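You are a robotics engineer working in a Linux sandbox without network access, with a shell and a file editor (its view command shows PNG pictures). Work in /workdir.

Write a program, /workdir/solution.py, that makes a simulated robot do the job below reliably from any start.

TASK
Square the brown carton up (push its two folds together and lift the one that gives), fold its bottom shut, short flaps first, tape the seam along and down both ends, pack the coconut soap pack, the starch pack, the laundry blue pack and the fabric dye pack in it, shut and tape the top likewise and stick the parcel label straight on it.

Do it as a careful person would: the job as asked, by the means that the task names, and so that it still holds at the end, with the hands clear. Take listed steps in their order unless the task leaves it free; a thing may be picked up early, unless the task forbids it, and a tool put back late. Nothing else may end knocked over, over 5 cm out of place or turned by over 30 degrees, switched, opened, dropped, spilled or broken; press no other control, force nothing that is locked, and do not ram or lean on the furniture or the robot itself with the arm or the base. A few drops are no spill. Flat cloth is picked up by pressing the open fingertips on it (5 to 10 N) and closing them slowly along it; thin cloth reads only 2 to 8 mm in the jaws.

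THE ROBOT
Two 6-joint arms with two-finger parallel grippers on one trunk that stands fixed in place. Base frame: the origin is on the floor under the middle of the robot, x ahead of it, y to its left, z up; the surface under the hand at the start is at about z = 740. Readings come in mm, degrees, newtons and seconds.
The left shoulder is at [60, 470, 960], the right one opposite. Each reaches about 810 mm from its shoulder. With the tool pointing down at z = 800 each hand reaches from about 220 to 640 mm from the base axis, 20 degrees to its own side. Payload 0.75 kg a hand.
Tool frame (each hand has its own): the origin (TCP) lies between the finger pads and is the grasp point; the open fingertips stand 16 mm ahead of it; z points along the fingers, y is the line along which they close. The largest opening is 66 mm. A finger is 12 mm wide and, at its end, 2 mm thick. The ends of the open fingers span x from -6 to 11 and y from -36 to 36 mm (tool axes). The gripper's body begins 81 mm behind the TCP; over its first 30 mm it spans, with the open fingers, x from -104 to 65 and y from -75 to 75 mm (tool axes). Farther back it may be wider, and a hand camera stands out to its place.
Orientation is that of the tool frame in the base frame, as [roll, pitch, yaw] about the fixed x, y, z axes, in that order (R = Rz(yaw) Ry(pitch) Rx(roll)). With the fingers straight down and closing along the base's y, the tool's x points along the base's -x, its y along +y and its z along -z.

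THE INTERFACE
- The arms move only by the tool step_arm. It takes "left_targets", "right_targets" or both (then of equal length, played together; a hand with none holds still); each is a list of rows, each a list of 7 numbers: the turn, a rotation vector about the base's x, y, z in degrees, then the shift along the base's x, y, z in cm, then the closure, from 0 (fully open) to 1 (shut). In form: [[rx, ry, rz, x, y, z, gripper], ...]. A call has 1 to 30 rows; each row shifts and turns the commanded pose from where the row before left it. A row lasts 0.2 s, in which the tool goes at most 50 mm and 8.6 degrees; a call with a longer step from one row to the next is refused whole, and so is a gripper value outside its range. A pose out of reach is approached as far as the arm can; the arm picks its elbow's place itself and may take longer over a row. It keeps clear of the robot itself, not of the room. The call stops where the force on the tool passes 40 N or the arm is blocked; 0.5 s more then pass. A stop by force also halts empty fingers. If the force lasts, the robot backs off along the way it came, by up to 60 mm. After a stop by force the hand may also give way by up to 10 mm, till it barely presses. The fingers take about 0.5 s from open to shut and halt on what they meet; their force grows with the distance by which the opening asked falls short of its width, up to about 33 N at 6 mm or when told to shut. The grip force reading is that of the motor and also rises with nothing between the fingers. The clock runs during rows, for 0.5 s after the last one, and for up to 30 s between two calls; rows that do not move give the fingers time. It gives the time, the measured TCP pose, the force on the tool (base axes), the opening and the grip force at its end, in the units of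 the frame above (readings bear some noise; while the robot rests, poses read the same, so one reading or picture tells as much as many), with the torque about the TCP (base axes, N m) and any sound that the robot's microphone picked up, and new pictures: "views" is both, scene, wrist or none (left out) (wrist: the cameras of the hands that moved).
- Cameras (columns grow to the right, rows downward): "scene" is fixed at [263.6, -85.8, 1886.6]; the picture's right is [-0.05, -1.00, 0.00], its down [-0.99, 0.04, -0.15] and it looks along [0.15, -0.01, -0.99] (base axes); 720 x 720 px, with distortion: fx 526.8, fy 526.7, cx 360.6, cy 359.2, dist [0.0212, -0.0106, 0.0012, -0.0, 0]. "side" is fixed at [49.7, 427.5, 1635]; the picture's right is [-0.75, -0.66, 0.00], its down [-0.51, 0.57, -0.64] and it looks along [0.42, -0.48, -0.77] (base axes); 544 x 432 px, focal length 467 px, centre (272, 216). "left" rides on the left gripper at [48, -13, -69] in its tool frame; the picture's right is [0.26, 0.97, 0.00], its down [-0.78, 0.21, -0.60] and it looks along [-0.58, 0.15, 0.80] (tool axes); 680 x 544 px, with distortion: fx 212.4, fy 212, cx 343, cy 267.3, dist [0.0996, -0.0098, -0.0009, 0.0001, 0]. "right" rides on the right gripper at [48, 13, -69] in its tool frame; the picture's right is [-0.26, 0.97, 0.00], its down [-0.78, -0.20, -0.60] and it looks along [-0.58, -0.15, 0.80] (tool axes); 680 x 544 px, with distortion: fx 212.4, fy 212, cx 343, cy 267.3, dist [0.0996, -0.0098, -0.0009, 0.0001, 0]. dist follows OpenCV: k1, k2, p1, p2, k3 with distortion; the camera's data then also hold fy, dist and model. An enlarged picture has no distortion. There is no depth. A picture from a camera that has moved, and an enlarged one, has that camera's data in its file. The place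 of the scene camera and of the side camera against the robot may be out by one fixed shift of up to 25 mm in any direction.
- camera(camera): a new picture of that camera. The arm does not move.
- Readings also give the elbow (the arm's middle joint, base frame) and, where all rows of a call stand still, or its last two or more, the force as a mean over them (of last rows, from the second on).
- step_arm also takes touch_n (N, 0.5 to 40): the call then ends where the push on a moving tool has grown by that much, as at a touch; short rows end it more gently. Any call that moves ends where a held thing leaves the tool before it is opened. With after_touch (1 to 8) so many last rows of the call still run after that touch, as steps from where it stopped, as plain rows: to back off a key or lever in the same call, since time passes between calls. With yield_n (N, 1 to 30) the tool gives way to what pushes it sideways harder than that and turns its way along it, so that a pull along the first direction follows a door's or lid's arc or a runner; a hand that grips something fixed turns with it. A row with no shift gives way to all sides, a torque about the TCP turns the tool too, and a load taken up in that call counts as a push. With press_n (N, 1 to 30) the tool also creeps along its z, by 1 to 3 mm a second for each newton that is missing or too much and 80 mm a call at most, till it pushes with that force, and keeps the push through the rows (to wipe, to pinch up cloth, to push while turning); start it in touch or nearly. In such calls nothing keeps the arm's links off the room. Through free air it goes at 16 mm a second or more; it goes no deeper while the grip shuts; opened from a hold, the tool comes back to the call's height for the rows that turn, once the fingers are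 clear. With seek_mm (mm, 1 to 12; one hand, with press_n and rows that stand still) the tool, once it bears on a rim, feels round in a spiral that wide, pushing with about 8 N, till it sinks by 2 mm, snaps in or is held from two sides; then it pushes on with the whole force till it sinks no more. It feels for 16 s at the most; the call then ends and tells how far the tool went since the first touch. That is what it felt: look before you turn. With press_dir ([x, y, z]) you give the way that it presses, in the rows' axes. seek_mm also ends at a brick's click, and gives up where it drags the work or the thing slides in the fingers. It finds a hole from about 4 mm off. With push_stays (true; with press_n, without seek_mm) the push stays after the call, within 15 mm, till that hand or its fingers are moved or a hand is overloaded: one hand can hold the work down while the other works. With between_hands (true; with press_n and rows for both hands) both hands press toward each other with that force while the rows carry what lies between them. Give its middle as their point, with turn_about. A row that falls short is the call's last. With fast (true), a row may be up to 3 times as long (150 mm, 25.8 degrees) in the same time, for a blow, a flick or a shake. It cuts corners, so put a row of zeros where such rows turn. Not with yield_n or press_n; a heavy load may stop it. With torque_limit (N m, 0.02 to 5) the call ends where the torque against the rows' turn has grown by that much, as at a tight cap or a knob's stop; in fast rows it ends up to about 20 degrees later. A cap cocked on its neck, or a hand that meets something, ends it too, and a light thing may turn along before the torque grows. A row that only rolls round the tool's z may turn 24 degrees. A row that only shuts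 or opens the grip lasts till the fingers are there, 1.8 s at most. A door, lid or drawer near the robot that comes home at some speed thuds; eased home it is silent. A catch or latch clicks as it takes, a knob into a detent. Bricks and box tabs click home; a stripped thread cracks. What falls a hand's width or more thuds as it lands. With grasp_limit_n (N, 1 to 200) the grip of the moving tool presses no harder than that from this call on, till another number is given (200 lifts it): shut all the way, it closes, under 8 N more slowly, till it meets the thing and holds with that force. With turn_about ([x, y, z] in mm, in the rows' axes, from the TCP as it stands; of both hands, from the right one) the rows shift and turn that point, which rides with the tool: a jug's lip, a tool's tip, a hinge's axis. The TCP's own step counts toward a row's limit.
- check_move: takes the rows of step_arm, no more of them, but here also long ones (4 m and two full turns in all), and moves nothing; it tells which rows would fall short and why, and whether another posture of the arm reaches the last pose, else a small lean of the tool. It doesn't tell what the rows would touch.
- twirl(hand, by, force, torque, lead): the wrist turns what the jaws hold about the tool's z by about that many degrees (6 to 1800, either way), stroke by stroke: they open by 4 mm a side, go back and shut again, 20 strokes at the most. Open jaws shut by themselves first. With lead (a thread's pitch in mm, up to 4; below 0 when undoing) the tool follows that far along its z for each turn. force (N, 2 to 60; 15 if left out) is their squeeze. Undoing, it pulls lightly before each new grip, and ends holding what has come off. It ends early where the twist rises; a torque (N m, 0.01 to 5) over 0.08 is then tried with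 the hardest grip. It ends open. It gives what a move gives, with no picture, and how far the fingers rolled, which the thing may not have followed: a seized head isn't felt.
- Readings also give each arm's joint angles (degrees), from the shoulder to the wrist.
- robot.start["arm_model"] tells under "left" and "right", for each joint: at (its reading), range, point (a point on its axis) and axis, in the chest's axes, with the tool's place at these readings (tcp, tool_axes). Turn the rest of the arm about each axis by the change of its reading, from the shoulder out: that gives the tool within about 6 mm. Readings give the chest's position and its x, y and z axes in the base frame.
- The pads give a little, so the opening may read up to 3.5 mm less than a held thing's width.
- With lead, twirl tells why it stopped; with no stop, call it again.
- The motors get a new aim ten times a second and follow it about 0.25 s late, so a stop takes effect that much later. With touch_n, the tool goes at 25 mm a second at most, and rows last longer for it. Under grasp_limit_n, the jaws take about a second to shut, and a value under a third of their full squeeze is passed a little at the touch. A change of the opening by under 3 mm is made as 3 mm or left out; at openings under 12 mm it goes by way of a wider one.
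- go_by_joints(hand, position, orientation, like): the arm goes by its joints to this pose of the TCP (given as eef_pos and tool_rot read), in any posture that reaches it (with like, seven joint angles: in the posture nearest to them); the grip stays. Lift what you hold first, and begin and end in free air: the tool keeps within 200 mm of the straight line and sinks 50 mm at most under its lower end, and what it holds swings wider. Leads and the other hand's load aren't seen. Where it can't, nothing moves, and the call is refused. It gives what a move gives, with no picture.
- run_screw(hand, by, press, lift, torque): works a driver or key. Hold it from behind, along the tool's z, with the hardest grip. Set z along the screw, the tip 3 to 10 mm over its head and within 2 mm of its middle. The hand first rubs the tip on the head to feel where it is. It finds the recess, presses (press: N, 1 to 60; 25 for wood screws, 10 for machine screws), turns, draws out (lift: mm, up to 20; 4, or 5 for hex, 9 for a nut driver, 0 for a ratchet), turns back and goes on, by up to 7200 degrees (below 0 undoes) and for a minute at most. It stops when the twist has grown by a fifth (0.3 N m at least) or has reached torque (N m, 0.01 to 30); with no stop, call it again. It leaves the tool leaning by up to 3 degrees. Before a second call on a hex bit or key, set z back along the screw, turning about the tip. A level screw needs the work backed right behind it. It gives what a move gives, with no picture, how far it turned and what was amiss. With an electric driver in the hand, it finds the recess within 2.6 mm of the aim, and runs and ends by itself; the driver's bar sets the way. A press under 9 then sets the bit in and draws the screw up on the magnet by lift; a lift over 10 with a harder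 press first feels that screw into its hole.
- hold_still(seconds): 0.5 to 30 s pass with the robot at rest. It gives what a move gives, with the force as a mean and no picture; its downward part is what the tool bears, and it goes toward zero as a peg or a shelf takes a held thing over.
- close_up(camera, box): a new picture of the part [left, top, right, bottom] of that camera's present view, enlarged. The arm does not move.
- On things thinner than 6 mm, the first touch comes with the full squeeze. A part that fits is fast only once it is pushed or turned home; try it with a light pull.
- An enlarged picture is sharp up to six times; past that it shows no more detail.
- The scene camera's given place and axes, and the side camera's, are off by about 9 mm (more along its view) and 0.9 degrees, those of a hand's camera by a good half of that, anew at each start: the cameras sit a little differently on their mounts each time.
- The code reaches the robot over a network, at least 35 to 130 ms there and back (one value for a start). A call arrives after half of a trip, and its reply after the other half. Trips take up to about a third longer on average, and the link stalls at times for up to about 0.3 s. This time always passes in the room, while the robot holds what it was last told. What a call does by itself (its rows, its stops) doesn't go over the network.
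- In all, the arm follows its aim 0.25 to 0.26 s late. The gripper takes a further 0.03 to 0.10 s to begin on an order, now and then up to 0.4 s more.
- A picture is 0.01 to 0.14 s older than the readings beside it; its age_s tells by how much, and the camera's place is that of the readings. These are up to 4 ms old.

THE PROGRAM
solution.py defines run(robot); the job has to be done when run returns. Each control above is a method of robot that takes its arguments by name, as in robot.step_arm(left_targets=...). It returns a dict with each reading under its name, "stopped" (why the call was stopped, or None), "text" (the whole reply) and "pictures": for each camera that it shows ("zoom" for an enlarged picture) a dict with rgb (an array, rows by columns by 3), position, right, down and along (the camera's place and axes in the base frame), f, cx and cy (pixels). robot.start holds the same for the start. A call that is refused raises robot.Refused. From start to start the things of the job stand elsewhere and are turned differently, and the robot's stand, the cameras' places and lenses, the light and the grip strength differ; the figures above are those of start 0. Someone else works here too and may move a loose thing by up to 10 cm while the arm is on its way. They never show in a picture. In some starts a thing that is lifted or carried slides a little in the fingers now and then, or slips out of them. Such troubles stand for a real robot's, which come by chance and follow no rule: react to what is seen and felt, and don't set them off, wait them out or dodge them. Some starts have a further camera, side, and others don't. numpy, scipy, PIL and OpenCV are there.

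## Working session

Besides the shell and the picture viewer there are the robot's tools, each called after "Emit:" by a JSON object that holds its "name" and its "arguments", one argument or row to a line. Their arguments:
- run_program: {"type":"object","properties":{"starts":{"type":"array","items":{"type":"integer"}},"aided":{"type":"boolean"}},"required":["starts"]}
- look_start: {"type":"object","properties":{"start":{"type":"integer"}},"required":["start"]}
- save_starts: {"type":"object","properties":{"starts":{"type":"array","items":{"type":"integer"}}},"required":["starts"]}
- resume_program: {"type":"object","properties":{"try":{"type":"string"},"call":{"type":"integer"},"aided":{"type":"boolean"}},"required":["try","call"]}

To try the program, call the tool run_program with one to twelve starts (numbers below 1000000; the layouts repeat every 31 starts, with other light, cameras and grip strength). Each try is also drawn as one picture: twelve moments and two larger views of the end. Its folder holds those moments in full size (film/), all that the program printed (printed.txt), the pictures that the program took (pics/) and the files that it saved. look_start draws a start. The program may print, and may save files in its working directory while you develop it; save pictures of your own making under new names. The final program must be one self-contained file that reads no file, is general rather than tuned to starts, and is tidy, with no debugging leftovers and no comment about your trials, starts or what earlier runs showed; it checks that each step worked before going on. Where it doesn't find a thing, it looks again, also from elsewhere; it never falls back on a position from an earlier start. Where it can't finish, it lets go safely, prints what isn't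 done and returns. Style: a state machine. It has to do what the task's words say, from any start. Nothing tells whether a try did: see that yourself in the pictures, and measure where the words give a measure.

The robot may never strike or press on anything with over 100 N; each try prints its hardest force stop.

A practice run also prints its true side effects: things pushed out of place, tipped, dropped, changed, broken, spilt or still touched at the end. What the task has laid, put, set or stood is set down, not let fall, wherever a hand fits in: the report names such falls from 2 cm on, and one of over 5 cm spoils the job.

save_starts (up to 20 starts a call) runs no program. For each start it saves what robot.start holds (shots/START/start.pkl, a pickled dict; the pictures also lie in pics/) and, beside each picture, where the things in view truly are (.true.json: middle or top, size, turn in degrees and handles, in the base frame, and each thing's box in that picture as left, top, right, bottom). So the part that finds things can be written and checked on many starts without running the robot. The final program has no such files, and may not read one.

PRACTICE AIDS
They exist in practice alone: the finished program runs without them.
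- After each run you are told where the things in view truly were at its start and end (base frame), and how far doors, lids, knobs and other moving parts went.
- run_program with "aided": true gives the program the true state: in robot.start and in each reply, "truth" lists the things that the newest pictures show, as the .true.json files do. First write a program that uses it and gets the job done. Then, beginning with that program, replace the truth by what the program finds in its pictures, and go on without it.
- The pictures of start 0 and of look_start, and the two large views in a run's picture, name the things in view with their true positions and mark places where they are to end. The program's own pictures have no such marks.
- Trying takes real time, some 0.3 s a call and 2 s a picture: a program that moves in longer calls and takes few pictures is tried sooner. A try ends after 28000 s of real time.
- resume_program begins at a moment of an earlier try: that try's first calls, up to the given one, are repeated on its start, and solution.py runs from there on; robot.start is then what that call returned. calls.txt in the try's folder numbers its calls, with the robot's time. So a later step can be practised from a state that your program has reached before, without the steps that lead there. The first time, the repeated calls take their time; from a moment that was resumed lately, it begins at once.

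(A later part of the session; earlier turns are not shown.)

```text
The parcel is packed, taped and labelled.

start 127: the program ran to its end; ended at 993 s after 508 calls; force stops 0; side effects: none; picture: runs/082_start127/film.png
truly, at the start (base frame, mm): brown carton middle [416.0, -8.0, 742.0], turned -86.0 degrees; coconut soap pack middle [645.0, 218.0, 762.0], turned -168.0 degrees; brown carton inside top [372.0, -11.0, 818.0], turned -86.0 degrees; starch pack middle [627.0, 304.0, 761.0], turned -168.0 degrees; laundry blue pack middle [520.0, 191.0, 759.0], turned -168.0 degrees; fabric dye pack middle [501.0, 277.0, 758.0], turned -168.0 degrees; parcel label middle [451.0, -530.0, 815.0], turned -76.0 degrees; orange t-shirt middle [404.0, 634.0, 776.0], its own corners (two of the hem, then the upper outer ends) [[325.0, 630.0, 745.0], [397.0, 638.0, 745.0], [453.0, 536.0, 745.0], [349.0, 711.0, 745.0]], the middle of its top edge [488.0, 611.0, 749.0], 20% lying open; brown carton front bottom flap middle [327.0, -14.0, 742.0], turned to 0.0 degrees (shut 90.0, open 0.0); brown carton back bottom flap middle [338.0, -164.0, 751.0], turned to 0.0 degrees (shut 90.0, open 0.0); brown carton left bottom flap middle [329.0, 21.0, 748.0], turned to 0.0 degrees (shut 90.0, open 0.0); white wash basket middle [401.0, 625.0, 780.0], turned -90.0 degrees; brown carton back wall middle [427.0, -157.0, 751.0], turned to 178.0 degrees (shut 90.0, open 0.0); brown carton left wall middle [414.0, 27.0, 748.0], turned to 2.0 degrees (shut 90.0, open 0.0); brown carton front top flap middle [505.0, -2.0, 742.0], turned to 0.0 degrees (shut 90.0, open 0.0); brown carton back top flap middle [515.0, -151.0, 751.0], turned to 0.0 degrees (shut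 90.0, open 0.0)
truly, at the end (base frame, mm): brown carton middle [327.0, -73.0, 792.0], turned 153.0 degrees; coconut soap pack middle [396.0, -65.0, 765.0], turned 156.0 degrees; brown carton inside top [361.0, -5.0, 748.0], turned 153.0 degrees; starch pack middle [425.0, -1.0, 764.0], turned 155.0 degrees; laundry blue pack middle [306.0, -9.0, 762.0], turned 153.0 degrees; fabric dye pack middle [336.0, 46.0, 761.0], turned 153.0 degrees; parcel label middle [373.0, 26.0, 845.0], turned -119.0 degrees; blue tape gun middle [428.0, -330.0, 769.0], turned -7.0 degrees; label feeder middle [476.0, -524.0, 777.0], turned -76.0 degrees; brown carton back top flap middle [380.0, 29.0, 843.0], turned to 90.3 degrees (shut 90.0, open 0.0); brown carton right top flap middle [296.0, 28.0, 839.0], turned to 90.0 degrees (shut 90.0, open 0.0); brown carton front top flap middle [344.0, -39.0, 843.0], turned to 90.3 degrees (shut 90.0, open 0.0); brown carton back wall middle [397.0, 63.0, 792.0], turned to 89.6 degrees (shut 90.0, open 0.0); brown carton left top flap middle [428.0, -38.0, 839.0], turned to 90.0 degrees (shut 90.0, open 0.0); brown carton right wall middle [262.0, 45.0, 792.0], turned to 90.4 degrees (shut 90.0, open 0.0); brown carton left wall middle [462.0, -55.0, 792.0], turned to 90.4 degrees (shut 90.0, open 0.0)
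truly, parts that move: brown carton front bottom flap turns from 90 (shut) to 0 (open) degrees: 0 at the start, -1.5 to 90.8 on the way, 90 at the end; brown carton back bottom flap turns from 90 (shut) to 0 (open) degrees: 0 at the start, -7.7 to 91 on the way, 90 at the end; brown carton left bottom flap turns from 90 (shut) to 0 (open) degrees: 0 at the start, 0 to 163.6 on the way, 89.7 at the end; brown carton back wall turns from 90 (shut) to 0 (open) degrees: 178 at the start, 45 to 178 on the way, 89.6 at the end; brown carton left wall turns from 90 (shut) to 0 (open) degrees: 2 at the start, 2 to 135 on the way, 90.4 at the end; brown carton front top flap turns from 90 (shut) to 0 (open) degrees: 0 at the start, -66.9 to 90.7 on the way, 90.3 at the end; brown carton back top flap turns from 90 (shut) to 0 (open) degrees: 0 at the start, -76.8 to 90.7 on the way, 90.3 at the end; brown carton left top flap turns from 90 (shut) to 0 (open) degrees: 0 at the start, 0 to 136.7 on the way, 90 at the end
The parcel is packed, taped and labelled.

start 128: the program ran to its end; ended at 464 s after 253 calls; force stops 0; side effects: none; picture: runs/082_start128/film.png
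truly, at the start (base frame, mm): brown carton middle [446.0, 40.0, 742.0], turned -90.0 degrees; coconut soap pack middle [499.0, 308.0, 762.0], turned 55.0 degrees; brown carton inside top [401.0, 40.0, 818.0], turned -90.0 degrees; starch pack middle [572.0, 258.0, 761.0], turned 55.0 degrees; laundry blue pack middle [572.0, 414.0, 759.0], turned 55.0 degrees; fabric dye pack middle [645.0, 364.0, 758.0], turned 55.0 degrees; parcel label middle [420.0, -472.0, 815.0], turned -90.0 degrees; brown carton back bottom flap middle [357.0, -110.0, 751.0], turned to 0.0 degrees (shut 90.0, open 0.0); brown carton back wall middle [446.0, -110.0, 751.0], turned to 178.0 degrees (shut 90.0, open 0.0); brown carton front bottom flap middle [357.0, 40.0, 742.0], turned to 0.0 degrees (shut 90.0, open 0.0); brown carton left bottom flap middle [361.0, 75.0, 748.0], turned to 0.0 degrees (shut 90.0, open 0.0); brown carton left wall middle [446.0, 75.0, 748.0], turned to 2.0 degrees (shut 90.0, open 0.0); brown carton back top flap middle [535.0, -110.0, 751.0], turned to 0.0 degrees (shut 90.0, open 0.0); brown carton front top flap middle [535.0, 40.0, 742.0], turned to 0.0 degrees (shut 90.0, open 0.0); brown carton left top flap middle [531.0, 75.0, 748.0], turned to 0.0 degrees (shut 90.0, open 0.0); blue tape gun middle [451.0, -315.0, 769.0], turned 0.0 degrees
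truly, at the end (base frame, mm): brown carton middle [309.0, -99.0, 866.0], turned -31.0 degrees; coconut soap pack middle [499.0, 308.0, 762.0], turned 55.0 degrees; brown carton inside top [349.0, -33.0, 911.0], turned -31.0 degrees; starch pack middle [572.0, 258.0, 761.0], turned 55.0 degrees; laundry blue pack middle [572.0, 414.0, 759.0], turned 55.0 degrees; fabric dye pack middle [645.0, 364.0, 758.0], turned 55.0 degrees; parcel label middle [420.0, -473.0, 815.0], turned -90.0 degrees; label feeder middle [446.0, -472.0, 777.0], turned -90.0 degrees; brown carton back bottom flap middle [374.0, 5.0, 940.0], turned to 53.6 degrees (shut 90.0, open 0.0); brown carton front bottom flap middle [325.0, -73.0, 940.0], turned to 53.4 degrees (shut 90.0, open 0.0); brown carton left bottom flap middle [286.0, 4.0, 908.0], turned to 97.9 degrees (shut 90.0, open 0.0); brown carton back wall middle [390.0, 32.0, 866.0], turned to 90.9 degrees (shut 90.0, open 0.0); brown carton right bottom flap middle [413.0, -71.0, 911.0], turned to 92.9 degrees (shut 90.0, open 0.0); brown carton left wall middle [254.0, 24.0, 866.0], turned to 89.1 degrees (shut 90.0, open 0.0); brown carton right wall middle [446.0, -91.0, 866.0], turned to 89.1 degrees (shut 90.0, open 0.0); brown carton front top flap middle [310.0, -98.0, 778.0], turned to 1.4 degrees (shut 90.0, open 0.0)
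truly, parts that move: brown carton back bottom flap turns from 90 (shut) to 0 (open) degrees: 0 at the start, -6.6 to 90.8 on the way, 53.6 at the end; brown carton back wall turns from 90 (shut) to 0 (open) degrees: 178 at the start, 45 to 178 on the way, 90.9 at the end; brown carton front bottom flap turns from 90 (shut) to 0 (open) degrees: 0 at the start, -1.5 to 90.5 on the way, 53.4 at the end; brown carton left bottom flap turns from 90 (shut) to 0 (open) degrees: 0 at the start, 0 to 160.9 on the way, 97.9 at the end; brown carton left wall turns from 90 (shut) to 0 (open) degrees: 2 at the start, 2 to 135 on the way, 89.1 at the end; brown carton back top flap turns from 90 (shut) to 0 (open) degrees: 0 at the start, -2.9 to 1.2 on the way, -0.3 at the end; brown carton front top flap turns from 90 (shut) to 0 (open) degrees: 0 at the start, 0 to 4 on the way, 1.4 at the end; brown carton left top flap turns from 90 (shut) to 0 (open) degrees: 0 at the start, 0 to 0 on the way, 0 at the end
square: the carton did not stay square.
start_tape: stopped in row 15 (right hand): the held thing left the tool; the commanded pose is now the measured one.
tidy_gun: the tape gun can't be made out.
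tidy_gun: the tape gun can't be made out.
tidy_gun: the tape gun can't be made out.
tidy_gun: the tape gun can't be made out.
Not done: tape the bottom; pack the coconut soap pack; pack the starch pack; pack the laundry blue pack; pack the fabric dye pack; fold the top shut; tape the top; put the tape gun back; stick the label on.

start 129: the program ran to its end; ended at 974 s after 501 calls; force stops 0; side effects: none; picture: runs/082_start129/film.png
truly, at the start (base frame, mm): brown carton middle [453.0, 85.0, 742.0], turned -94.0 degrees; coconut soap pack middle [590.0, 357.0, 762.0], turned -153.0 degrees; brown carton inside top [408.0, 89.0, 818.0], turned -94.0 degrees; starch pack middle [550.0, 435.0, 761.0], turned -153.0 degrees; laundry blue pack middle [476.0, 299.0, 759.0], turned -153.0 degrees; fabric dye pack middle [436.0, 377.0, 758.0], turned -153.0 degrees; parcel label middle [483.0, -486.0, 815.0], turned -70.0 degrees; brown carton back bottom flap middle [353.0, -58.0, 751.0], turned to 0.0 degrees (shut 90.0, open 0.0); brown carton back wall middle [442.0, -64.0, 751.0], turned to 178.0 degrees (shut 90.0, open 0.0); brown carton front bottom flap middle [364.0, 92.0, 742.0], turned to 0.1 degrees (shut 90.0, open 0.0); brown carton left bottom flap middle [371.0, 127.0, 748.0], turned to 0.0 degrees (shut 90.0, open 0.0); brown carton left wall middle [455.0, 120.0, 748.0], turned to 2.0 degrees (shut 90.0, open 0.0); brown carton back top flap middle [530.0, -71.0, 751.0], turned to 0.0 degrees (shut 90.0, open 0.0); brown carton front top flap middle [541.0, 79.0, 742.0], turned to 0.1 degrees (shut 90.0, open 0.0); brown carton left top flap middle [540.0, 114.0, 748.0], turned to 0.0 degrees (shut 90.0, open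 0.0); blue tape gun middle [438.0, -283.0, 769.0], turned 2.0 degrees
truly, at the end (base frame, mm): brown carton middle [336.0, -73.0, 792.0], turned 156.0 degrees; coconut soap pack middle [406.0, -62.0, 765.0], turned 160.0 degrees; brown carton inside top [367.0, -3.0, 748.0], turned 156.0 degrees; starch pack middle [429.0, 6.0, 764.0], turned 158.0 degrees; laundry blue pack middle [314.0, -12.0, 762.0], turned 156.0 degrees; fabric dye pack middle [339.0, 51.0, 761.0], turned 155.0 degrees; parcel label middle [378.0, 24.0, 845.0], turned -115.0 degrees; blue tape gun middle [448.0, -283.0, 769.0], turned 2.0 degrees; label feeder middle [508.0, -476.0, 777.0], turned -69.0 degrees; brown carton back top flap middle [384.0, 32.0, 843.0], turned to 90.3 degrees (shut 90.0, open 0.0); brown carton front top flap middle [351.0, -38.0, 843.0], turned to 90.3 degrees (shut 90.0, open 0.0); brown carton right top flap middle [300.0, 27.0, 839.0], turned to 90.0 degrees (shut 90.0, open 0.0); brown carton back wall middle [400.0, 67.0, 792.0], turned to 89.5 degrees (shut 90.0, open 0.0); brown carton left top flap middle [435.0, -33.0, 839.0], turned to 90.0 degrees (shut 90.0, open 0.0); goods tray middle [513.0, 367.0, 745.0], turned 117.0 degrees; brown carton right wall middle [266.0, 43.0, 792.0], turned to 90.5 degrees (shut 90.0, open 0.0)
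truly, parts that move: brown carton back bottom flap turns from 90 (shut) to 0 (open) degrees: 0 at the start, -7.3 to 90.6 on the way, 90 at the end; brown carton back wall turns from 90 (shut) to 0 (open) degrees: 178 at the start, 45 to 178 on the way, 89.5 at the end; brown carton front bottom flap turns from 90 (shut) to 0 (open) degrees: 0.1 at the start, -1.5 to 90.6 on the way, 90 at the end; brown carton left bottom flap turns from 90 (shut) to 0 (open) degrees: 0 at the start, 0 to 154 on the way, 89.7 at the end; brown carton left wall turns from 90 (shut) to 0 (open) degrees: 2 at the start, 2 to 135 on the way, 90.5 at the end; brown carton back top flap turns from 90 (shut) to 0 (open) degrees: 0 at the start, -75.7 to 90.7 on the way, 90.3 at the end; brown carton front top flap turns from 90 (shut) to 0 (open) degrees: 0.1 at the start, -66 to 90.6 on the way, 90.3 at the end; brown carton left top flap turns from 90 (shut) to 0 (open) degrees: 0 at the start, 0 to 136.7 on the way, 90 at the end
The parcel is packed, taped and labelled.

start 130: the program ran to its end; ended at 966 s after 477 calls; force stops 0; side effects: none; picture: runs/082_start130/film.png
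truly, at the start (base frame, mm): brown carton middle [423.0, 54.0, 742.0], turned -92.0 degrees; coconut soap pack middle [449.0, 403.0, 762.0], turned -6.0 degrees; brown carton inside top [378.0, 55.0, 818.0], turned -92.0 degrees; starch pack middle [441.0, 315.0, 761.0], turned -6.0 degrees; laundry blue pack middle [577.0, 390.0, 759.0], turned -6.0 degrees; fabric dye pack middle [568.0, 303.0, 758.0], turned -6.0 degrees; parcel label middle [380.0, -461.0, 815.0], turned -112.0 degrees; brown carton back bottom flap middle [330.0, -93.0, 751.0], turned to 0.0 degrees (shut 90.0, open 0.0); brown carton back wall middle [419.0, -96.0, 751.0], turned to 178.0 degrees (shut 90.0, open 0.0); brown carton front bottom flap middle [334.0, 56.0, 742.0], turned to 0.0 degrees (shut 90.0, open 0.0); brown carton left bottom flap middle [339.0, 91.0, 748.0], turned to 0.0 degrees (shut 90.0, open 0.0); goods tray middle [509.0, 353.0, 745.0], turned -96.0 degrees; brown carton left wall middle [424.0, 89.0, 748.0], turned to 2.0 degrees (shut 90.0, open 0.0); brown carton back top flap middle [507.0, -99.0, 751.0], turned to 0.0 degrees (shut 90.0, open 0.0); brown carton front top flap middle [512.0, 51.0, 742.0], turned to 0.0 degrees (shut 90.0, open 0.0); brown carton left top flap middle [509.0, 87.0, 748.0], turned to 0.0 degrees (shut 90.0, open 0.0)
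truly, at the end (base frame, mm): brown carton middle [346.0, -86.0, 792.0], turned 154.0 degrees; coconut soap pack middle [412.0, -75.0, 765.0], turned -19.0 degrees; brown carton inside top [379.0, -16.0, 748.0], turned 154.0 degrees; starch pack middle [437.0, -9.0, 764.0], turned -22.0 degrees; laundry blue pack middle [322.0, -27.0, 762.0], turned -29.0 degrees; fabric dye pack middle [350.0, 34.0, 761.0], turned -25.0 degrees; parcel label middle [395.0, 8.0, 845.0], turned 65.0 degrees; label feeder middle [404.0, -471.0, 777.0], turned -112.0 degrees; blue tape gun middle [474.0, -290.0, 769.0], turned -9.0 degrees; brown carton front top flap middle [362.0, -51.0, 843.0], turned to 90.3 degrees (shut 90.0, open 0.0); brown carton left top flap middle [447.0, -48.0, 839.0], turned to 90.0 degrees (shut 90.0, open 0.0); brown carton back top flap middle [397.0, 18.0, 843.0], turned to 90.3 degrees (shut 90.0, open 0.0); brown carton right top flap middle [313.0, 15.0, 839.0], turned to 90.0 degrees (shut 90.0, open 0.0); goods tray middle [509.0, 353.0, 745.0], turned -96.0 degrees; brown carton back wall middle [414.0, 52.0, 792.0], turned to 89.4 degrees (shut 90.0, open 0.0); brown carton left wall middle [481.0, -65.0, 792.0], turned to 90.6 degrees (shut 90.0, open 0.0)
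truly, parts that move: brown carton back bottom flap turns from 90 (shut) to 0 (open) degrees: 0 at the start, -7.3 to 90.7 on the way, 90 at the end; brown carton back wall turns from 90 (shut) to 0 (open) degrees: 178 at the start, 45 to 178 on the way, 89.4 at the end; brown carton front bottom flap turns from 90 (shut) to 0 (open) degrees: 0 at the start, -1.5 to 90.9 on the way, 90 at the end; brown carton left bottom flap turns from 90 (shut) to 0 (open) degrees: 0 at the start, 0 to 162.8 on the way, 89.7 at the end; brown carton left wall turns from 90 (shut) to 0 (open) degrees: 2 at the start, 2 to 135 on the way, 90.6 at the end; brown carton back top flap turns from 90 (shut) to 0 (open) degrees: 0 at the start, -76.3 to 90.7 on the way, 90.3 at the end; brown carton front top flap turns from 90 (shut) to 0 (open) degrees: 0 at the start, -66.8 to 90.8 on the way, 90.3 at the end; brown carton left top flap turns from 90 (shut) to 0 (open) degrees: 0 at the start, 0 to 136.8 on the way, 90 at the end
The parcel is packed, taped and labelled.

start 131: the program ran to its end; ended at 1003 s after 507 calls; force stops 0; side effects: none; picture: runs/082_start131/film.png
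truly, at the start (base frame, mm): brown carton middle [472.0, 19.0, 742.0], turned -84.0 degrees; coconut soap pack middle [474.0, 427.0, 762.0], turned -64.0 degrees; brown carton inside top [428.0, 15.0, 818.0], turned -84.0 degrees; starch pack middle [395.0, 388.0, 761.0], turned -64.0 degrees; laundry blue pack middle [531.0, 313.0, 759.0], turned -64.0 degrees; fabric dye pack middle [452.0, 273.0, 758.0], turned -64.0 degrees; parcel label middle [477.0, -470.0, 815.0], turned -85.0 degrees; brown carton back bottom flap middle [399.0, -139.0, 751.0], turned to 0.0 degrees (shut 90.0, open 0.0); goods tray middle [463.0, 350.0, 745.0], turned -154.0 degrees; brown carton left bottom flap middle [384.0, 46.0, 748.0], turned to 0.0 degrees (shut 90.0, open 0.0); brown carton front bottom flap middle [384.0, 10.0, 742.0], turned to 0.0 degrees (shut 90.0, open 0.0); brown carton left wall middle [468.0, 54.0, 748.0], turned to 2.0 degrees (shut 90.0, open 0.0); brown carton back wall middle [488.0, -130.0, 751.0], turned to 178.0 degrees (shut 90.0, open 0.0); brown carton left top flap middle [553.0, 63.0, 748.0], turned to 0.0 degrees (shut 90.0, open 0.0); brown carton front top flap middle [561.0, 29.0, 742.0], turned to 0.0 degrees (shut 90.0, open 0.0); brown carton back top flap middle [576.0, -120.0, 751.0], turned to 0.0 degrees (shut 90.0, open 0.0)
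truly, at the end (base frame, mm): brown carton middle [330.0, -79.0, 792.0], turned 155.0 degrees; coconut soap pack middle [402.0, -66.0, 765.0], turned -24.0 degrees; brown carton inside top [363.0, -9.0, 748.0], turned 155.0 degrees; starch pack middle [427.0, -1.0, 764.0], turned -25.0 degrees; laundry blue pack middle [305.0, -14.0, 762.0], turned -25.0 degrees; fabric dye pack middle [338.0, 43.0, 761.0], turned -26.0 degrees; parcel label middle [366.0, 22.0, 845.0], turned -114.0 degrees; label feeder middle [503.0, -471.0, 777.0], turned -84.0 degrees; blue tape gun middle [511.0, -306.0, 769.0], turned 1.0 degrees; brown carton back top flap middle [381.0, 25.0, 843.0], turned to 90.3 degrees (shut 90.0, open 0.0); brown carton front top flap middle [347.0, -44.0, 843.0], turned to 90.2 degrees (shut 90.0, open 0.0); goods tray middle [463.0, 350.0, 745.0], turned -154.0 degrees; brown carton right top flap middle [297.0, 22.0, 839.0], turned to 90.0 degrees (shut 90.0, open 0.0); brown carton back wall middle [397.0, 60.0, 792.0], turned to 89.5 degrees (shut 90.0, open 0.0); brown carton left top flap middle [431.0, -40.0, 839.0], turned to 90.0 degrees (shut 90.0, open 0.0); brown carton right wall middle [263.0, 38.0, 792.0], turned to 90.5 degrees (shut 90.0, open 0.0)
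truly, parts that move: brown carton back bottom flap turns from 90 (shut) to 0 (open) degrees: 0 at the start, -7.5 to 90.8 on the way, 90 at the end; brown carton left bottom flap turns from 90 (shut) to 0 (open) degrees: 0 at the start, 0 to 154.9 on the way, 89.7 at the end; brown carton front bottom flap turns from 90 (shut) to 0 (open) degrees: 0 at the start, -1.5 to 90.6 on the way, 90 at the end; brown carton left wall turns from 90 (shut) to 0 (open) degrees: 2 at the start, 2 to 135 on the way, 90.5 at the end; brown carton back wall turns from 90 (shut) to 0 (open) degrees: 178 at the start, 45 to 178 on the way, 89.5 at the end; brown carton left top flap turns from 90 (shut) to 0 (open) degrees: 0 at the start, 0 to 136.8 on the way, 90 at the end; brown carton front top flap turns from 90 (shut) to 0 (open) degrees: 0 at the start, -65.8 to 90.6 on the way, 90.2 at the end; brown carton back top flap turns from 90 (shut) to 0 (open) degrees: 0 at the start, -76.3 to 90.7 on the way, 90.3 at the end
The parcel is packed, taped and labelled.

start 132: the program ran to its end; ended at 947 s after 507 calls; force stops 0; side effects: none; picture: runs/082_start132/film.png
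truly, at the start (base frame, mm): brown carton middle [421.0, 91.0, 742.0], turned -83.0 degrees; coconut soap pack middle [595.0, 307.0, 762.0], turned -170.0 degrees; brown carton inside top [377.0, 86.0, 818.0], turned -83.0 degrees; starch pack middle [580.0, 393.0, 761.0], turned -170.0 degrees; laundry blue pack middle [469.0, 285.0, 759.0], turned -170.0 degrees; fabric dye pack middle [454.0, 371.0, 758.0], turned -170.0 degrees; parcel label middle [378.0, -420.0, 815.0], turned -84.0 degrees; goods tray middle [524.0, 339.0, 745.0], turned 100.0 degrees; brown carton left wall middle [417.0, 126.0, 748.0], turned to 2.0 degrees (shut 90.0, open 0.0); brown carton back bottom flap middle [350.0, -68.0, 751.0], turned to 0.0 degrees (shut 90.0, open 0.0); brown carton left top flap middle [502.0, 135.0, 748.0], turned to 0.0 degrees (shut 90.0, open 0.0); brown carton left bottom flap middle [333.0, 116.0, 748.0], turned to 0.0 degrees (shut 90.0, open 0.0); brown carton front bottom flap middle [333.0, 81.0, 742.0], turned to 0.0 degrees (shut 90.0, open 0.0); brown carton back wall middle [439.0, -58.0, 751.0], turned to 178.0 degrees (shut 90.0, open 0.0); brown carton front top flap middle [510.0, 101.0, 742.0], turned to 0.0 degrees (shut 90.0, open 0.0); brown carton back top flap middle [527.0, -48.0, 751.0], turned to 0.0 degrees (shut 90.0, open 0.0)
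truly, at the end (base frame, mm): brown carton middle [328.0, -84.0, 792.0], turned 154.0 degrees; coconut soap pack middle [399.0, -74.0, 765.0], turned 157.0 degrees; brown carton inside top [362.0, -15.0, 748.0], turned 154.0 degrees; starch pack middle [427.0, -10.0, 764.0], turned 156.0 degrees; laundry blue pack middle [311.0, -21.0, 762.0], turned 155.0 degrees; fabric dye pack middle [335.0, 33.0, 761.0], turned 155.0 degrees; parcel label middle [373.0, 11.0, 845.0], turned -115.0 degrees; label feeder middle [403.0, -417.0, 777.0], turned -83.0 degrees; blue tape gun middle [424.0, -240.0, 769.0], turned 2.0 degrees; brown carton front top flap middle [345.0, -50.0, 843.0], turned to 90.2 degrees (shut 90.0, open 0.0); brown carton back top flap middle [380.0, 19.0, 843.0], turned to 90.3 degrees (shut 90.0, open 0.0); brown carton right top flap middle [296.0, 17.0, 839.0], turned to 90.0 degrees (shut 90.0, open 0.0); brown carton left top flap middle [429.0, -47.0, 839.0], turned to 90.0 degrees (shut 90.0, open 0.0); brown carton back wall middle [397.0, 53.0, 792.0], turned to 89.5 degrees (shut 90.0, open 0.0); goods tray middle [524.0, 339.0, 745.0], turned 100.0 degrees; brown carton left wall middle [463.0, -64.0, 792.0], turned to 90.5 degrees (shut 90.0, open 0.0)
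truly, parts that move: brown carton left wall turns from 90 (shut) to 0 (open) degrees: 2 at the start, 2 to 135 on the way, 90.5 at the end; brown carton back bottom flap turns from 90 (shut) to 0 (open) degrees: 0 at the start, -7.3 to 90.8 on the way, 90 at the end; brown carton left top flap turns from 90 (shut) to 0 (open) degrees: 0 at the start, 0 to 136.7 on the way, 90 at the end; brown carton left bottom flap turns from 90 (shut) to 0 (open) degrees: 0 at the start, 0 to 164.6 on the way, 89.7 at the end; brown carton front bottom flap turns from 90 (shut) to 0 (open) degrees: 0 at the start, -1.5 to 90.6 on the way, 90 at the end; brown carton back wall turns from 90 (shut) to 0 (open) degrees: 178 at the start, 45 to 178 on the way, 89.5 at the end; brown carton front top flap turns from 90 (shut) to 0 (open) degrees: 0 at the start, -66.3 to 90.6 on the way, 90.2 at the end; brown carton back top flap turns from 90 (shut) to 0 (open) degrees: 0 at the start, -77.3 to 90.6 on the way, 90.3 at the end
The parcel is packed, taped and labelled.

start 133: the program ran to its end; ended at 983 s after 514 calls; force stops 0; side effects: none; picture: runs/082_start133/film.png
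truly, at the start (base frame, mm): brown carton middle [430.0, 148.0, 742.0], turned -87.0 degrees; coconut soap pack middle [533.0, 516.0, 762.0], turned -90.0 degrees; brown carton inside top [385.0, 146.0, 818.0], turned -87.0 degrees; starch pack middle [445.0, 515.0, 761.0], turned -90.0 degrees; laundry blue pack middle [534.0, 388.0, 759.0], turned -90.0 degrees; fabric dye pack middle [446.0, 387.0, 758.0], turned -90.0 degrees; parcel label middle [411.0, -402.0, 815.0], turned -83.0 degrees; brown carton back bottom flap middle [350.0, -6.0, 751.0], turned to 0.0 degrees (shut 90.0, open 0.0); brown carton front bottom flap middle [341.0, 143.0, 742.0], turned to 0.0 degrees (shut 90.0, open 0.0); brown carton back wall middle [438.0, -1.0, 751.0], turned to 178.0 degrees (shut 90.0, open 0.0); brown carton left bottom flap middle [343.0, 179.0, 748.0], turned to 0.0 degrees (shut 90.0, open 0.0); brown carton left wall middle [428.0, 183.0, 748.0], turned to 2.0 degrees (shut 90.0, open 0.0); brown carton back top flap middle [527.0, 4.0, 751.0], turned to 0.0 degrees (shut 90.0, open 0.0); brown carton front top flap middle [519.0, 153.0, 742.0], turned to 0.0 degrees (shut 90.0, open 0.0); blue tape gun middle [426.0, -200.0, 769.0], turned -4.0 degrees; brown carton left top flap middle [513.0, 188.0, 748.0], turned to 0.0 degrees (shut 90.0, open 0.0)
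truly, at the end (base frame, mm): brown carton middle [336.0, -67.0, 792.0], turned 152.0 degrees; coconut soap pack middle [405.0, -63.0, 765.0], turned -27.0 degrees; laundry blue pack middle [317.0, -7.0, 762.0], turned -30.0 degrees; fabric dye pack middle [344.0, 54.0, 761.0], turned -29.0 degrees; parcel label middle [383.0, 31.0, 845.0], turned -119.0 degrees; label feeder middle [437.0, -399.0, 777.0], turned -83.0 degrees; blue tape gun middle [430.0, -219.0, 769.0], turned -4.0 degrees; brown carton back top flap middle [391.0, 35.0, 843.0], turned to 90.3 degrees (shut 90.0, open 0.0); brown carton front top flap middle [354.0, -33.0, 843.0], turned to 90.3 degrees (shut 90.0, open 0.0); brown carton right top flap middle [307.0, 36.0, 839.0], turned to 90.3 degrees (shut 90.0, open 0.0); brown carton left top flap middle [437.0, -34.0, 839.0], turned to 90.2 degrees (shut 90.0, open 0.0); brown carton back wall middle [409.0, 68.0, 792.0], turned to 90.0 degrees (shut 90.0, open 0.0); brown carton right wall middle [274.0, 54.0, 792.0], turned to 90.0 degrees (shut 90.0, open 0.0); goods tray middle [489.0, 451.0, 745.0], turned -180.0 degrees; brown carton left wall middle [471.0, -52.0, 792.0], turned to 90.0 degrees (shut 90.0, open 0.0)
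truly, parts that move: brown carton back bottom flap turns from 90 (shut) to 0 (open) degrees: 0 at the start, -7.4 to 91.3 on the way, 90 at the end; brown carton front bottom flap turns from 90 (shut) to 0 (open) degrees: 0 at the start, -1.5 to 91.4 on the way, 90 at the end; brown carton back wall turns from 90 (shut) to 0 (open) degrees: 178 at the start, 45 to 178 on the way, 90 at the end; brown carton left bottom flap turns from 90 (shut) to 0 (open) degrees: 0 at the start, 0 to 164.1 on the way, 89.7 at the end; brown carton left wall turns from 90 (shut) to 0 (open) degrees: 2 at the start, 2 to 135 on the way, 90 at the end; brown carton back top flap turns from 90 (shut) to 0 (open) degrees: 0 at the start, -77.5 to 90.9 on the way, 90.3 at the end; brown carton front top flap turns from 90 (shut) to 0 (open) degrees: 0 at the start, -63.9 to 90.9 on the way, 90.3 at the end; brown carton left top flap turns from 90 (shut) to 0 (open) degrees: 0 at the start, 0 to 136.7 on the way, 90.2 at the end
The parcel is packed, taped and labelled.

start 134: the program ran to its end; ended at 64 s after 27 calls; force stops 0; side effects: none; picture: runs/082_start134/film.png
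truly, at the start (base frame, mm): brown carton middle [446.0, 90.0, 742.0], turned -90.0 degrees; coconut soap pack middle [485.0, 331.0, 762.0], turned 162.0 degrees; brown carton inside top [401.0, 90.0, 818.0], turned -90.0 degrees; starch pack middle [512.0, 415.0, 761.0], turned 162.0 degrees; laundry blue pack middle [363.0, 372.0, 759.0], turned 162.0 degrees; fabric dye pack middle [391.0, 455.0, 758.0], turned 162.0 degrees; parcel label middle [420.0, -422.0, 815.0], turned -90.0 degrees; goods tray middle [438.0, 393.0, 745.0], turned 72.0 degrees; brown carton back bottom flap middle [357.0, -60.0, 751.0], turned to 0.0 degrees (shut 90.0, open 0.0); brown carton back wall middle [446.0, -60.0, 751.0], turned to 178.0 degrees (shut 90.0, open 0.0); brown carton front bottom flap middle [357.0, 90.0, 742.0], turned to 0.0 degrees (shut 90.0, open 0.0); brown carton left bottom flap middle [361.0, 125.0, 748.0], turned to 0.0 degrees (shut 90.0, open 0.0); brown carton back top flap middle [535.0, -60.0, 751.0], turned to 0.0 degrees (shut 90.0, open 0.0); brown carton left wall middle [446.0, 125.0, 748.0], turned to 2.0 degrees (shut 90.0, open 0.0); blue tape gun middle [451.0, -264.0, 769.0], turned 0.0 degrees; brown carton left top flap middle [531.0, 125.0, 748.0], turned to 0.0 degrees (shut 90.0, open 0.0)
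truly, at the end (base frame, mm): brown carton middle [446.0, 90.0, 742.0], turned -90.0 degrees; coconut soap pack middle [485.0, 331.0, 762.0], turned 162.0 degrees; brown carton inside top [401.0, 90.0, 818.0], turned -90.0 degrees; starch pack middle [512.0, 415.0, 761.0], turned 162.0 degrees; laundry blue pack middle [363.0, 372.0, 759.0], turned 162.0 degrees; fabric dye pack middle [391.0, 455.0, 758.0], turned 162.0 degrees; parcel label middle [420.0, -422.0, 815.0], turned -90.0 degrees; label feeder middle [446.0, -422.0, 777.0], turned -90.0 degrees; blue tape gun middle [451.0, -264.0, 769.0], turned 0.0 degrees; goods tray middle [438.0, 393.0, 745.0], turned 72.0 degrees; brown carton left wall middle [446.0, 125.0, 748.0], turned to 2.0 degrees (shut 90.0, open 0.0); brown carton left bottom flap middle [361.0, 125.0, 748.0], turned to 0.0 degrees (shut 90.0, open 0.0); carton leaflet middle [746.0, -370.0, 873.0], turned -90.0 degrees; brown carton left top flap middle [531.0, 125.0, 748.0], turned to 0.0 degrees (shut 90.0, open 0.0); brown carton front bottom flap middle [357.0, 90.0, 742.0], turned to 0.0 degrees (shut 90.0, open 0.0); brown carton right bottom flap middle [361.0, -95.0, 744.0], turned to -0.0 degrees (shut 90.0, open 0.0)
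truly, parts that move: brown carton back bottom flap turns from 90 (shut) to 0 (open) degrees: 0 at the start, 0 to 0 on the way, 0 at the end; brown carton back wall turns from 90 (shut) to 0 (open) degrees: 178 at the start, 178 to 178 on the way, 178 at the end; brown carton front bottom flap turns from 90 (shut) to 0 (open) degrees: 0 at the start, 0 to 0 on the way, 0 at the end; brown carton left bottom flap turns from 90 (shut) to 0 (open) degrees: 0 at the start, 0 to 0 on the way, 0 at the end; brown carton back top flap turns from 90 (shut) to 0 (open) degrees: 0 at the start, 0 to 0 on the way, 0 at the end; brown carton left wall turns from 90 (shut) to 0 (open) degrees: 2 at the start, 2 to 2 on the way, 2 at the end; brown carton left top flap turns from 90 (shut) to 0 (open) degrees: 0 at the start, 0 to 0 on the way, 0 at the end; brown carton front top flap turns from 90 (shut) to 0 (open) degrees: 0 at the start, 0 to 0 on the way, 0 at the end
calibrate: the carton can't be made out.
calibrate: the carton can't be made out.
calibrate: the carton can't be made out.
calibrate: the carton can't be made out.
Not done: square the carton up; fold the bottom shut; tape the bottom; pack the coconut soap pack; pack the starch pack; pack the laundry blue pack; pack the fabric dye pack; fold the top shut; tape the top; put the tape gun back; stick the label on.

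start 135: the program ran to its end; ended at 954 s after 495 calls; force stops 0; side effects: none; picture: runs/082_start135/film.png
truly, at the start (base frame, mm): brown carton middle [497.0, 38.0, 742.0], turned -121.0 degrees; coconut soap pack middle [542.0, 350.0, 762.0], turned 38.0 degrees; brown carton inside top [459.0, 61.0, 818.0], turned -121.0 degrees; starch pack middle [596.0, 281.0, 761.0], turned 38.0 degrees; laundry blue pack middle [642.0, 429.0, 759.0], turned 38.0 degrees; fabric dye pack middle [696.0, 360.0, 758.0], turned 38.0 degrees; parcel label middle [420.0, -494.0, 815.0], turned -68.0 degrees; brown carton back bottom flap middle [343.0, -44.0, 751.0], turned to 0.0 degrees (shut 90.0, open 0.0); brown carton back wall middle [419.0, -90.0, 751.0], turned to 178.0 degrees (shut 90.0, open 0.0); brown carton front bottom flap middle [421.0, 84.0, 742.0], turned to 0.0 degrees (shut 90.0, open 0.0); brown carton back top flap middle [495.0, -136.0, 751.0], turned to 0.0 degrees (shut 90.0, open 0.0); brown carton left bottom flap middle [442.0, 112.0, 748.0], turned to 0.0 degrees (shut 90.0, open 0.0); brown carton left wall middle [515.0, 68.0, 748.0], turned to 2.0 degrees (shut 90.0, open 0.0); brown carton front top flap middle [573.0, -8.0, 742.0], turned to 0.0 degrees (shut 90.0, open 0.0); brown carton left top flap middle [588.0, 24.0, 748.0], turned to 0.0 degrees (shut 90.0, open 0.0); blue tape gun middle [504.0, -292.0, 769.0], turned 14.0 degrees
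truly, at the end (base frame, mm): brown carton middle [333.0, -87.0, 792.0], turned 155.0 degrees; coconut soap pack middle [401.0, -74.0, 765.0], turned -23.0 degrees; brown carton inside top [365.0, -17.0, 748.0], turned 155.0 degrees; starch pack middle [427.0, -9.0, 764.0], turned -23.0 degrees; laundry blue pack middle [307.0, -30.0, 762.0], turned 153.0 degrees; fabric dye pack middle [335.0, 28.0, 761.0], turned 155.0 degrees; parcel label middle [373.0, 11.0, 845.0], turned -113.0 degrees; label feeder middle [444.0, -485.0, 777.0], turned -68.0 degrees; blue tape gun middle [513.0, -292.0, 769.0], turned 11.0 degrees; brown carton front top flap middle [349.0, -52.0, 843.0], turned to 90.2 degrees (shut 90.0, open 0.0); brown carton back top flap middle [382.0, 18.0, 843.0], turned to 90.3 degrees (shut 90.0, open 0.0); brown carton left top flap middle [433.0, -48.0, 839.0], turned to 90.0 degrees (shut 90.0, open 0.0); brown carton right top flap middle [299.0, 13.0, 839.0], turned to 90.0 degrees (shut 90.0, open 0.0); brown carton back wall middle [398.0, 52.0, 792.0], turned to 89.7 degrees (shut 90.0, open 0.0); brown carton left wall middle [467.0, -64.0, 792.0], turned to 90.3 degrees (shut 90.0, open 0.0); brown carton right wall middle [264.0, 30.0, 792.0], turned to 90.3 degrees (shut 90.0, open 0.0)
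truly, parts that move: brown carton back bottom flap turns from 90 (shut) to 0 (open) degrees: 0 at the start, -7.5 to 90.8 on the way, 90 at the end; brown carton back wall turns from 90 (shut) to 0 (open) degrees: 178 at the start, 45 to 178 on the way, 89.7 at the end; brown carton front bottom flap turns from 90 (shut) to 0 (open) degrees: 0 at the start, -1.6 to 90.7 on the way, 90 at the end; brown carton back top flap turns from 90 (shut) to 0 (open) degrees: 0 at the start, -75.1 to 90.8 on the way, 90.3 at the end; brown carton left bottom flap turns from 90 (shut) to 0 (open) degrees: 0 at the start, 0 to 163.1 on the way, 89.7 at the end; brown carton left wall turns from 90 (shut) to 0 (open) degrees: 2 at the start, 2 to 135 on the way, 90.3 at the end; brown carton front top flap turns from 90 (shut) to 0 (open) degrees: 0 at the start, -64.5 to 90.8 on the way, 90.2 at the end; brown carton left top flap turns from 90 (shut) to 0 (open) degrees: 0 at the start, 0 to 136.8 on the way, 90 at the end
The parcel is packed, taped and labelled.
```

```bash
cd /workdir; ls runs/082_start134/pics | head -40; cat runs/082_start134/calls.txt | head -30; cat src/b_vision.py
```

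```text
000_left.json
000_left.png
000_right.json
000_right.png
000_scene.json
000_scene.png
000_side.json
000_side.png
005_zoom.json
005_zoom.png
007_zoom.json
007_zoom.png
010_zoom.json
010_zoom.png
013_zoom.json
013_zoom.png
015_zoom.json
015_zoom.png
018_zoom.json
018_zoom.png
021_zoom.json
021_zoom.png
023_zoom.json
023_zoom.png
026_zoom.json
026_zoom.png
029_zoom.json
029_zoom.png
031_zoom.json
031_zoom.png
034_zoom.json
034_zoom.png
1 1.1 s go_by_joints
2 2.9 s go_by_joints
3 6.3 s step_arm
4 6.4 s close_up
5 8.1 s step_arm
6 8.1 s close_up
7 14.4 s step_arm
8 14.4 s close_up
9 20.9 s step_arm
10 20.9 s close_up
11 22.7 s step_arm
12 22.8 s close_up
13 28.9 s step_arm
14 28.9 s close_up
15 35.4 s step_arm
16 35.5 s close_up
17 37.1 s step_arm
18 37.2 s close_up
19 43.2 s step_arm
20 43.3 s close_up
21 49.9 s step_arm
22 50.0 s close_up
23 51.6 s step_arm
24 51.7 s close_up
25 57.9 s step_arm
26 58.0 s close_up
27 64.4 s step_arm


# ------------------------------------------------------------------ pictures

Colour = namedtuple("Colour", "hues plain full")
Colour.__doc__ = "A colour's range of hues, and how strongly a bare background and the colour itself show it."
BROWN, BLUE, WHITE = Colour((14, 42), 0.06, 0.2), Colour((195, 245), 0.03, 0.15), Colour(None, 0.5, 0.9)
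GREEN, YELLOW, RED = Colour((100, 165), 0.03, 0.11), Colour((39.5, 70), 0.04, 0.17), Colour((-30, 12), 0.03, 0.15)
CORNERS = np.array([(a, b, c) for a in (0, 1) for b in (0, 1) for c in (0, 1)], float)
Edges = namedtuple("Edges", "view ends share target normal scale tried")
Edges.__doc__ = "Points of an outline (each between two vertices of a model) and where a picture shows them."
Fit = namedtuple("Fit", "values doubt support edges")
Fit.__doc__ = "The fitted values, their uncertainty, the share of the outline in view that agrees (nan if hidden), and the edges."


def cuboid(corner, a, b, c):
    return corner + CORNERS @ np.array([a, b, c])


def cylinder(centre, axes_, radius, half):
    a = np.arange(0, 360, 15)
    rim = centre + radius * (np.outer(cos(a), axes_[:, 0]) + np.outer(sin(a), axes_[:, 1]))
    return np.concatenate([rim + axes_[:, 2] * half, rim - axes_[:, 2] * half])


def sample(image, pixels):
    """The image's values at an array (rows by columns by 2) of pixel positions; zero outside it."""
    return cv2.remap(image, pixels.astype(np.float32), None, cv2.INTER_LINEAR)


class View:
    """A picture, the place of its camera and which of its pixels the arms leave free."""

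    def __init__(self, camera, picture, position, axes_):
        self.camera, self.position, self.axes = camera, position, axes_
        self.rgb = cv2.GaussianBlur(picture["rgb"].astype(np.float32), (0, 0), 0.7)
        self.focal, self.centre = vec(picture["f"], picture.get("fy", picture["f"])), vec(picture["cx"], picture["cy"])
        self.distortion = picture.get("dist", np.zeros(5))
        self.free = np.pad(np.ones(np.subtract(self.rgb.shape[:2], 4), np.float32), 2)
        self.grey, self.maps = vec(150, 150, 150), {}

    def rays(self, points):
        """The points on the plane one unit ahead of the camera, and their depths."""
        c = (points - self.position) @ self.axes
        return c[..., :2] / np.maximum(c[..., 2:], 1.0), c[..., 2]

    def project(self, points):
        xy = self.rays(points)[0]
        xy = xy * np.minimum(1, 2.4 / (np.linalg.norm(xy, axis=-1, keepdims=True) + 1e-9))
        k1, k2, p1, p2, k3 = self.distortion
        x, y = xy[..., 0], xy[..., 1]
        r = x * x + y * y
        radial = 1 + r * (k1 + r * (k2 + r * k3))
        bent = (x * radial + 2 * p1 * x * y + p2 * (r + 2 * x * x), y * radial + p1 * (r + 2 * y * y) + 2 * p2 * x * y)
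        return np.stack(bent, -1) * self.focal + self.centre - 0.5

    def hide(self, vertices):
        """Marks the pixels behind a convex body as not free."""
        points = (vertices[:, None] + (vertices - vertices[:, None]) * vec(0, 0.25, 0.5)[:, None, None, None]).reshape(-1, 3)
        points = points[self.rays(points)[1] > 4]
        if len(points) > 2:
            cv2.fillConvexPoly(self.free, cv2.convexHull(self.project(points).astype(np.int32)), 0.0)

    def table_grey(self):
        """The commonest of the greyer colours in the table's plane."""
        grid = np.stack(np.meshgrid(np.arange(290, 640, 8.0), np.arange(-600, 500, 8.0), [TABLE]), -1)[:, :, 0]
        pixels = self.project(grid)
        colours = sample(self.rgb, pixels)[sample(self.free, pixels) > 0.99] + 8
        chroma = np.log(colours / colours.mean(1, keepdims=True))
        middle = ZERO
        for share in (40, 40, 30):
            off = np.linalg.norm(chroma - middle, axis=1)
            middle = np.median(chroma[off <= np.percentile(off, share)], 0)
        colours = colours[off <= np.percentile(off, share)]
        return np.median(colours, 0) - 8

    def map(self, colour):
        """How much of the colour each pixel has, and that as a share of the pixel's brightness."""
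        if colour not in self.maps:
            rgb = self.rgb / self.grey.astype(np.float32)
            most, least = rgb.max(2), rgb.min(2)
            if colour.hues:
                off = np.abs(wrap(cv2.cvtColor(rgb, cv2.COLOR_RGB2HSV)[..., 0] - sum(colour.hues) / 2))
                amount = (most - least) * np.clip((np.ptp(colour.hues) / 2 - off) / 4 + 0.5, 0, 1).astype(np.float32)
                self.maps[colour] = amount, amount / (most + least + 0.15)
            else:
                self.maps[colour] = (least / np.percentile(least, 99.5),) * 2
        return self.maps[colour]

    def evidence(self, colour, points):
        """For a grid of points: 1 where they have the colour, -1 where they lack it, 0 where they aren't seen."""
        pixels = self.project(points)
        share = (sample(self.map(colour)[1], pixels) - colour.plain) / (colour.full - colour.plain)
        return (2 * np.clip(share, 0, 1) - 1) * sample(self.free, pixels) * (self.rays(points)[1] > 10)

    def outline(self, parts, colour, spacing):
        """Points on the joint outline of a model's parts of one colour, as pairs of vertices and shares between them."""
        vertices = np.concatenate([part for _, part in parts])
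        flat, depth = self.rays(vertices)
        hulls, first = [], 0
        for tint, part in parts:
            own = np.arange(first, first + len(part))
            first += len(part)
            if depth[own].min() > 10:
                hulls.append((tint, own[cv2.convexHull(flat[own].astype(np.float32), returnPoints=False)[:, 0]]))
        rows = []
        for index, (tint, hull) in enumerate(hulls):
            for a, b in zip(hull, np.roll(hull, -1)):
                count = int(round(np.linalg.norm(vertices[a] - vertices[b]) / spacing)) if tint == colour else 0
                rows += [(index, a, b, (k + 0.5) / count) for k in range(count)]
        rows = np.array(rows).reshape(-1, 4)
        owner, ends, share = rows[:, 0], rows[:, 1:3].astype(int), rows[:, 3:]
        points, depth = self.rays(between(vertices, ends, share))
        along = flat[ends[:, 1]] - flat[ends[:, 0]]
        out = along[:, ::-1] * [1, -1] / (np.linalg.norm(along, axis=1) * depth + 1e-9)[:, None]
        keep = np.ones(len(rows), bool)
        for index, (tint, hull) in enumerate(hulls):
            sides = flat[np.roll(hull, -1)] - flat[hull]
            if tint in (colour, None):
                for beyond in (0.7, 4):
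                    d = (points + out * beyond)[:, None] - flat[hull]
                    keep &= (owner == index) | (sides[:, 0] * d[..., 1] - sides[:, 1] * d[..., 0] < 0).any(1)
        return ends[keep], share[keep]

    def edges(self, parts, colour, reach, spacing):
        """Looks across a model's outline, up to reach mm each way, for the step from the colour to the background."""
        vertices = np.concatenate([part for _, part in parts])
        ends, share = self.outline(parts, colour, spacing)
        points = between(vertices, ends, share)
        pixels = self.project(points)
        along = self.project(between(vertices, ends, share + 0.01)) - pixels
        normal = along[:, ::-1] * [1, -1] / (np.linalg.norm(along, axis=1, keepdims=True) + 1e-9)
        scale = self.rays(points)[1] / self.focal[0]
        keep = np.zeros(len(points), bool)
        if len(points):
            keep = sample(self.free, np.stack([pixels - normal * 3, pixels + normal * 3])).min(0) > 0.99
        if not keep.any():
            return Edges(self, ends[keep], share[keep], pixels[keep], normal[keep], scale[keep], 0)
        ends, share, pixels, normal, scale = (a[keep] for a in (ends, share, pixels, normal, scale))
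        half = int(3 * np.clip(2 / np.median(scale), 2, 5))
        far = int(3 * min(70, max(2.5, reach / np.median(scale))))
        steps = np.arange(-far - half, far + half + 1) / 3
        lines = pixels[:, None] + steps[:, None] * normal[:, None]
        amount, ratio = (sample(image, lines) for image in self.map(colour))
        slope = np.sign(np.arange(half, -half - 1, -1))[None] / half
        drop = cv2.filter2D(amount, -1, slope)[:, half:-half]
        contrast = (ratio[:, :-2 * half] - ratio[:, 2 * half:]) / (colour.full - colour.plain)
        free = sample(self.free, lines)
        drop *= (contrast > 0.4) & (free[:, :-2 * half] > 0.99) & (free[:, 2 * half:] > 0.99)
        best = (drop * (1 - 0.4 * np.abs(steps[half:-half]) * 3 / far)).argmax(1)
        found = (drop[np.arange(len(best)), best] > 0) & (best > 0) & (best < 2 * far)
        near = np.abs(np.arange(2 * far + 1) - best[:, None]) <= half
        weight = np.maximum(drop - 0.7 * drop[np.arange(len(best)), best][:, None], 0) * near + 1e-9 * near
        target = pixels + normal * (weight @ steps[half:-half] / weight.sum(1))[:, None]
        return Edges(self, ends[found], share[found], target[found], normal[found], scale[found], len(found))


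def between(vertices, ends, share):
    return vertices[ends[:, 0]] * (1 - share) + vertices[ends[:, 1]] * share


def misfit(edges, parts):
    """How far, in mm, a model's outline lies outside the edges that were seen."""
    vertices = np.concatenate([part for _, part in parts])
    return np.concatenate([((e.view.project(between(vertices, e.ends, e.share)) - e.target) * e.normal).sum(1) * e.scale
                           for e in edges])


def fit(views, model, guess, spread, reaches=(24, 14, 8, 5, 4), spacing=6):
    """Fits a model, which gives convex (colour, vertices) parts for some values, to its outline in the views."""
    guess, spread = np.array(guess, float), np.array(spread, float)
    values = guess.copy()
    for reach in reaches:
        parts = model(values)
        edges = [view.edges(parts, colour, reach, spacing) for view in views for colour in {c for c, _ in parts if c}]
        errors = misfit(edges, parts)
        if len(errors) < 12:
            return Fit(values, spread, 0.0 if sum(e.tried for e in edges) > 20 else np.nan, edges)
        slopes = np.stack([misfit(edges, model(values + step)) - errors for step in np.diag(spread * 0.01)], 1) * 100
        step, trust = np.zeros(len(values)), 1 / (reach / 2.5) ** 2
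        for width in np.linspace(reach / 2, reach / 4, 6):
            weighted = slopes.T * trust / (1 + ((errors + slopes @ step) / width) ** 2) ** 2
            variance = np.linalg.inv(weighted @ slopes + np.eye(len(values)))
            step = -variance @ (weighted @ errors + (values - guess) / spread)
        values = values + step * spread
    good = np.sum(np.abs(misfit(edges, model(values))) < 3)
    return Fit(values, np.sqrt(np.diag(variance)) * spread, good / max(sum(e.tried for e in edges), 30), edges)


def search(views, model, near, reach, turns, height, cell=3.0, gaps=1):
    """For each of turns, the place within reach of near where a model's shadow best covers its colours; the best first."""
    radius = max(np.linalg.norm((part - near.centre)[:, :2], axis=1).max() for _, part in model(near)) + 80
    half = (np.ceil((np.array(reach) + radius) / cell) * np.ones(2)).astype(int)
    grid = near.at(z=height) + cell * np.stack(np.meshgrid(*[np.arange(-k, k + 1) for k in half], [0], indexing="ij"), -1)[:, :, 0]
    size = int(np.ceil(radius / cell))
    colours = {colour for colour, _ in model(near) if colour}
    filler = cv2.getStructuringElement(cv2.MORPH_ELLIPSE, (int(gaps / cell) | 1,) * 2)
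    evidence = {(view, colour): cv2.morphologyEx(view.evidence(colour, grid), cv2.MORPH_CLOSE, filler)
                for view in views for colour in colours}
    found = []
    for turned in turns:
        parts, score, area = model(near.moved(turned=turned)), 0, 0
        for (view, colour), seen in evidence.items():
            shadow = np.zeros((2 * size + 1,) * 2, np.float32)
            for tint, part in parts:
                rays = part - view.position
                cast = view.position + rays * ((TABLE + height - view.position[2]) / np.minimum(rays[:, 2:], -20))
                cells = ((cast - near.centre)[:, 1::-1] / cell + size) * 8
                if tint == colour:
                    cv2.fillConvexPoly(shadow, cv2.convexHull(cells.astype(np.int32)), 1.0, shift=3)
            ring = cv2.dilate(shadow, np.ones((9, 9))) - shadow
            score = score + cv2.matchTemplate(seen, shadow - ring, cv2.TM_CCORR)
            area += shadow.sum() + ring.sum()
        i, j = np.unravel_index(score.argmax(), score.shape)
        found.append((score[i, j] / area, Place(*grid[i + size, j + size, :2], near.heading + turned)))
    return [place for _, place in sorted(found, key=lambda pair: -pair[0])]
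```

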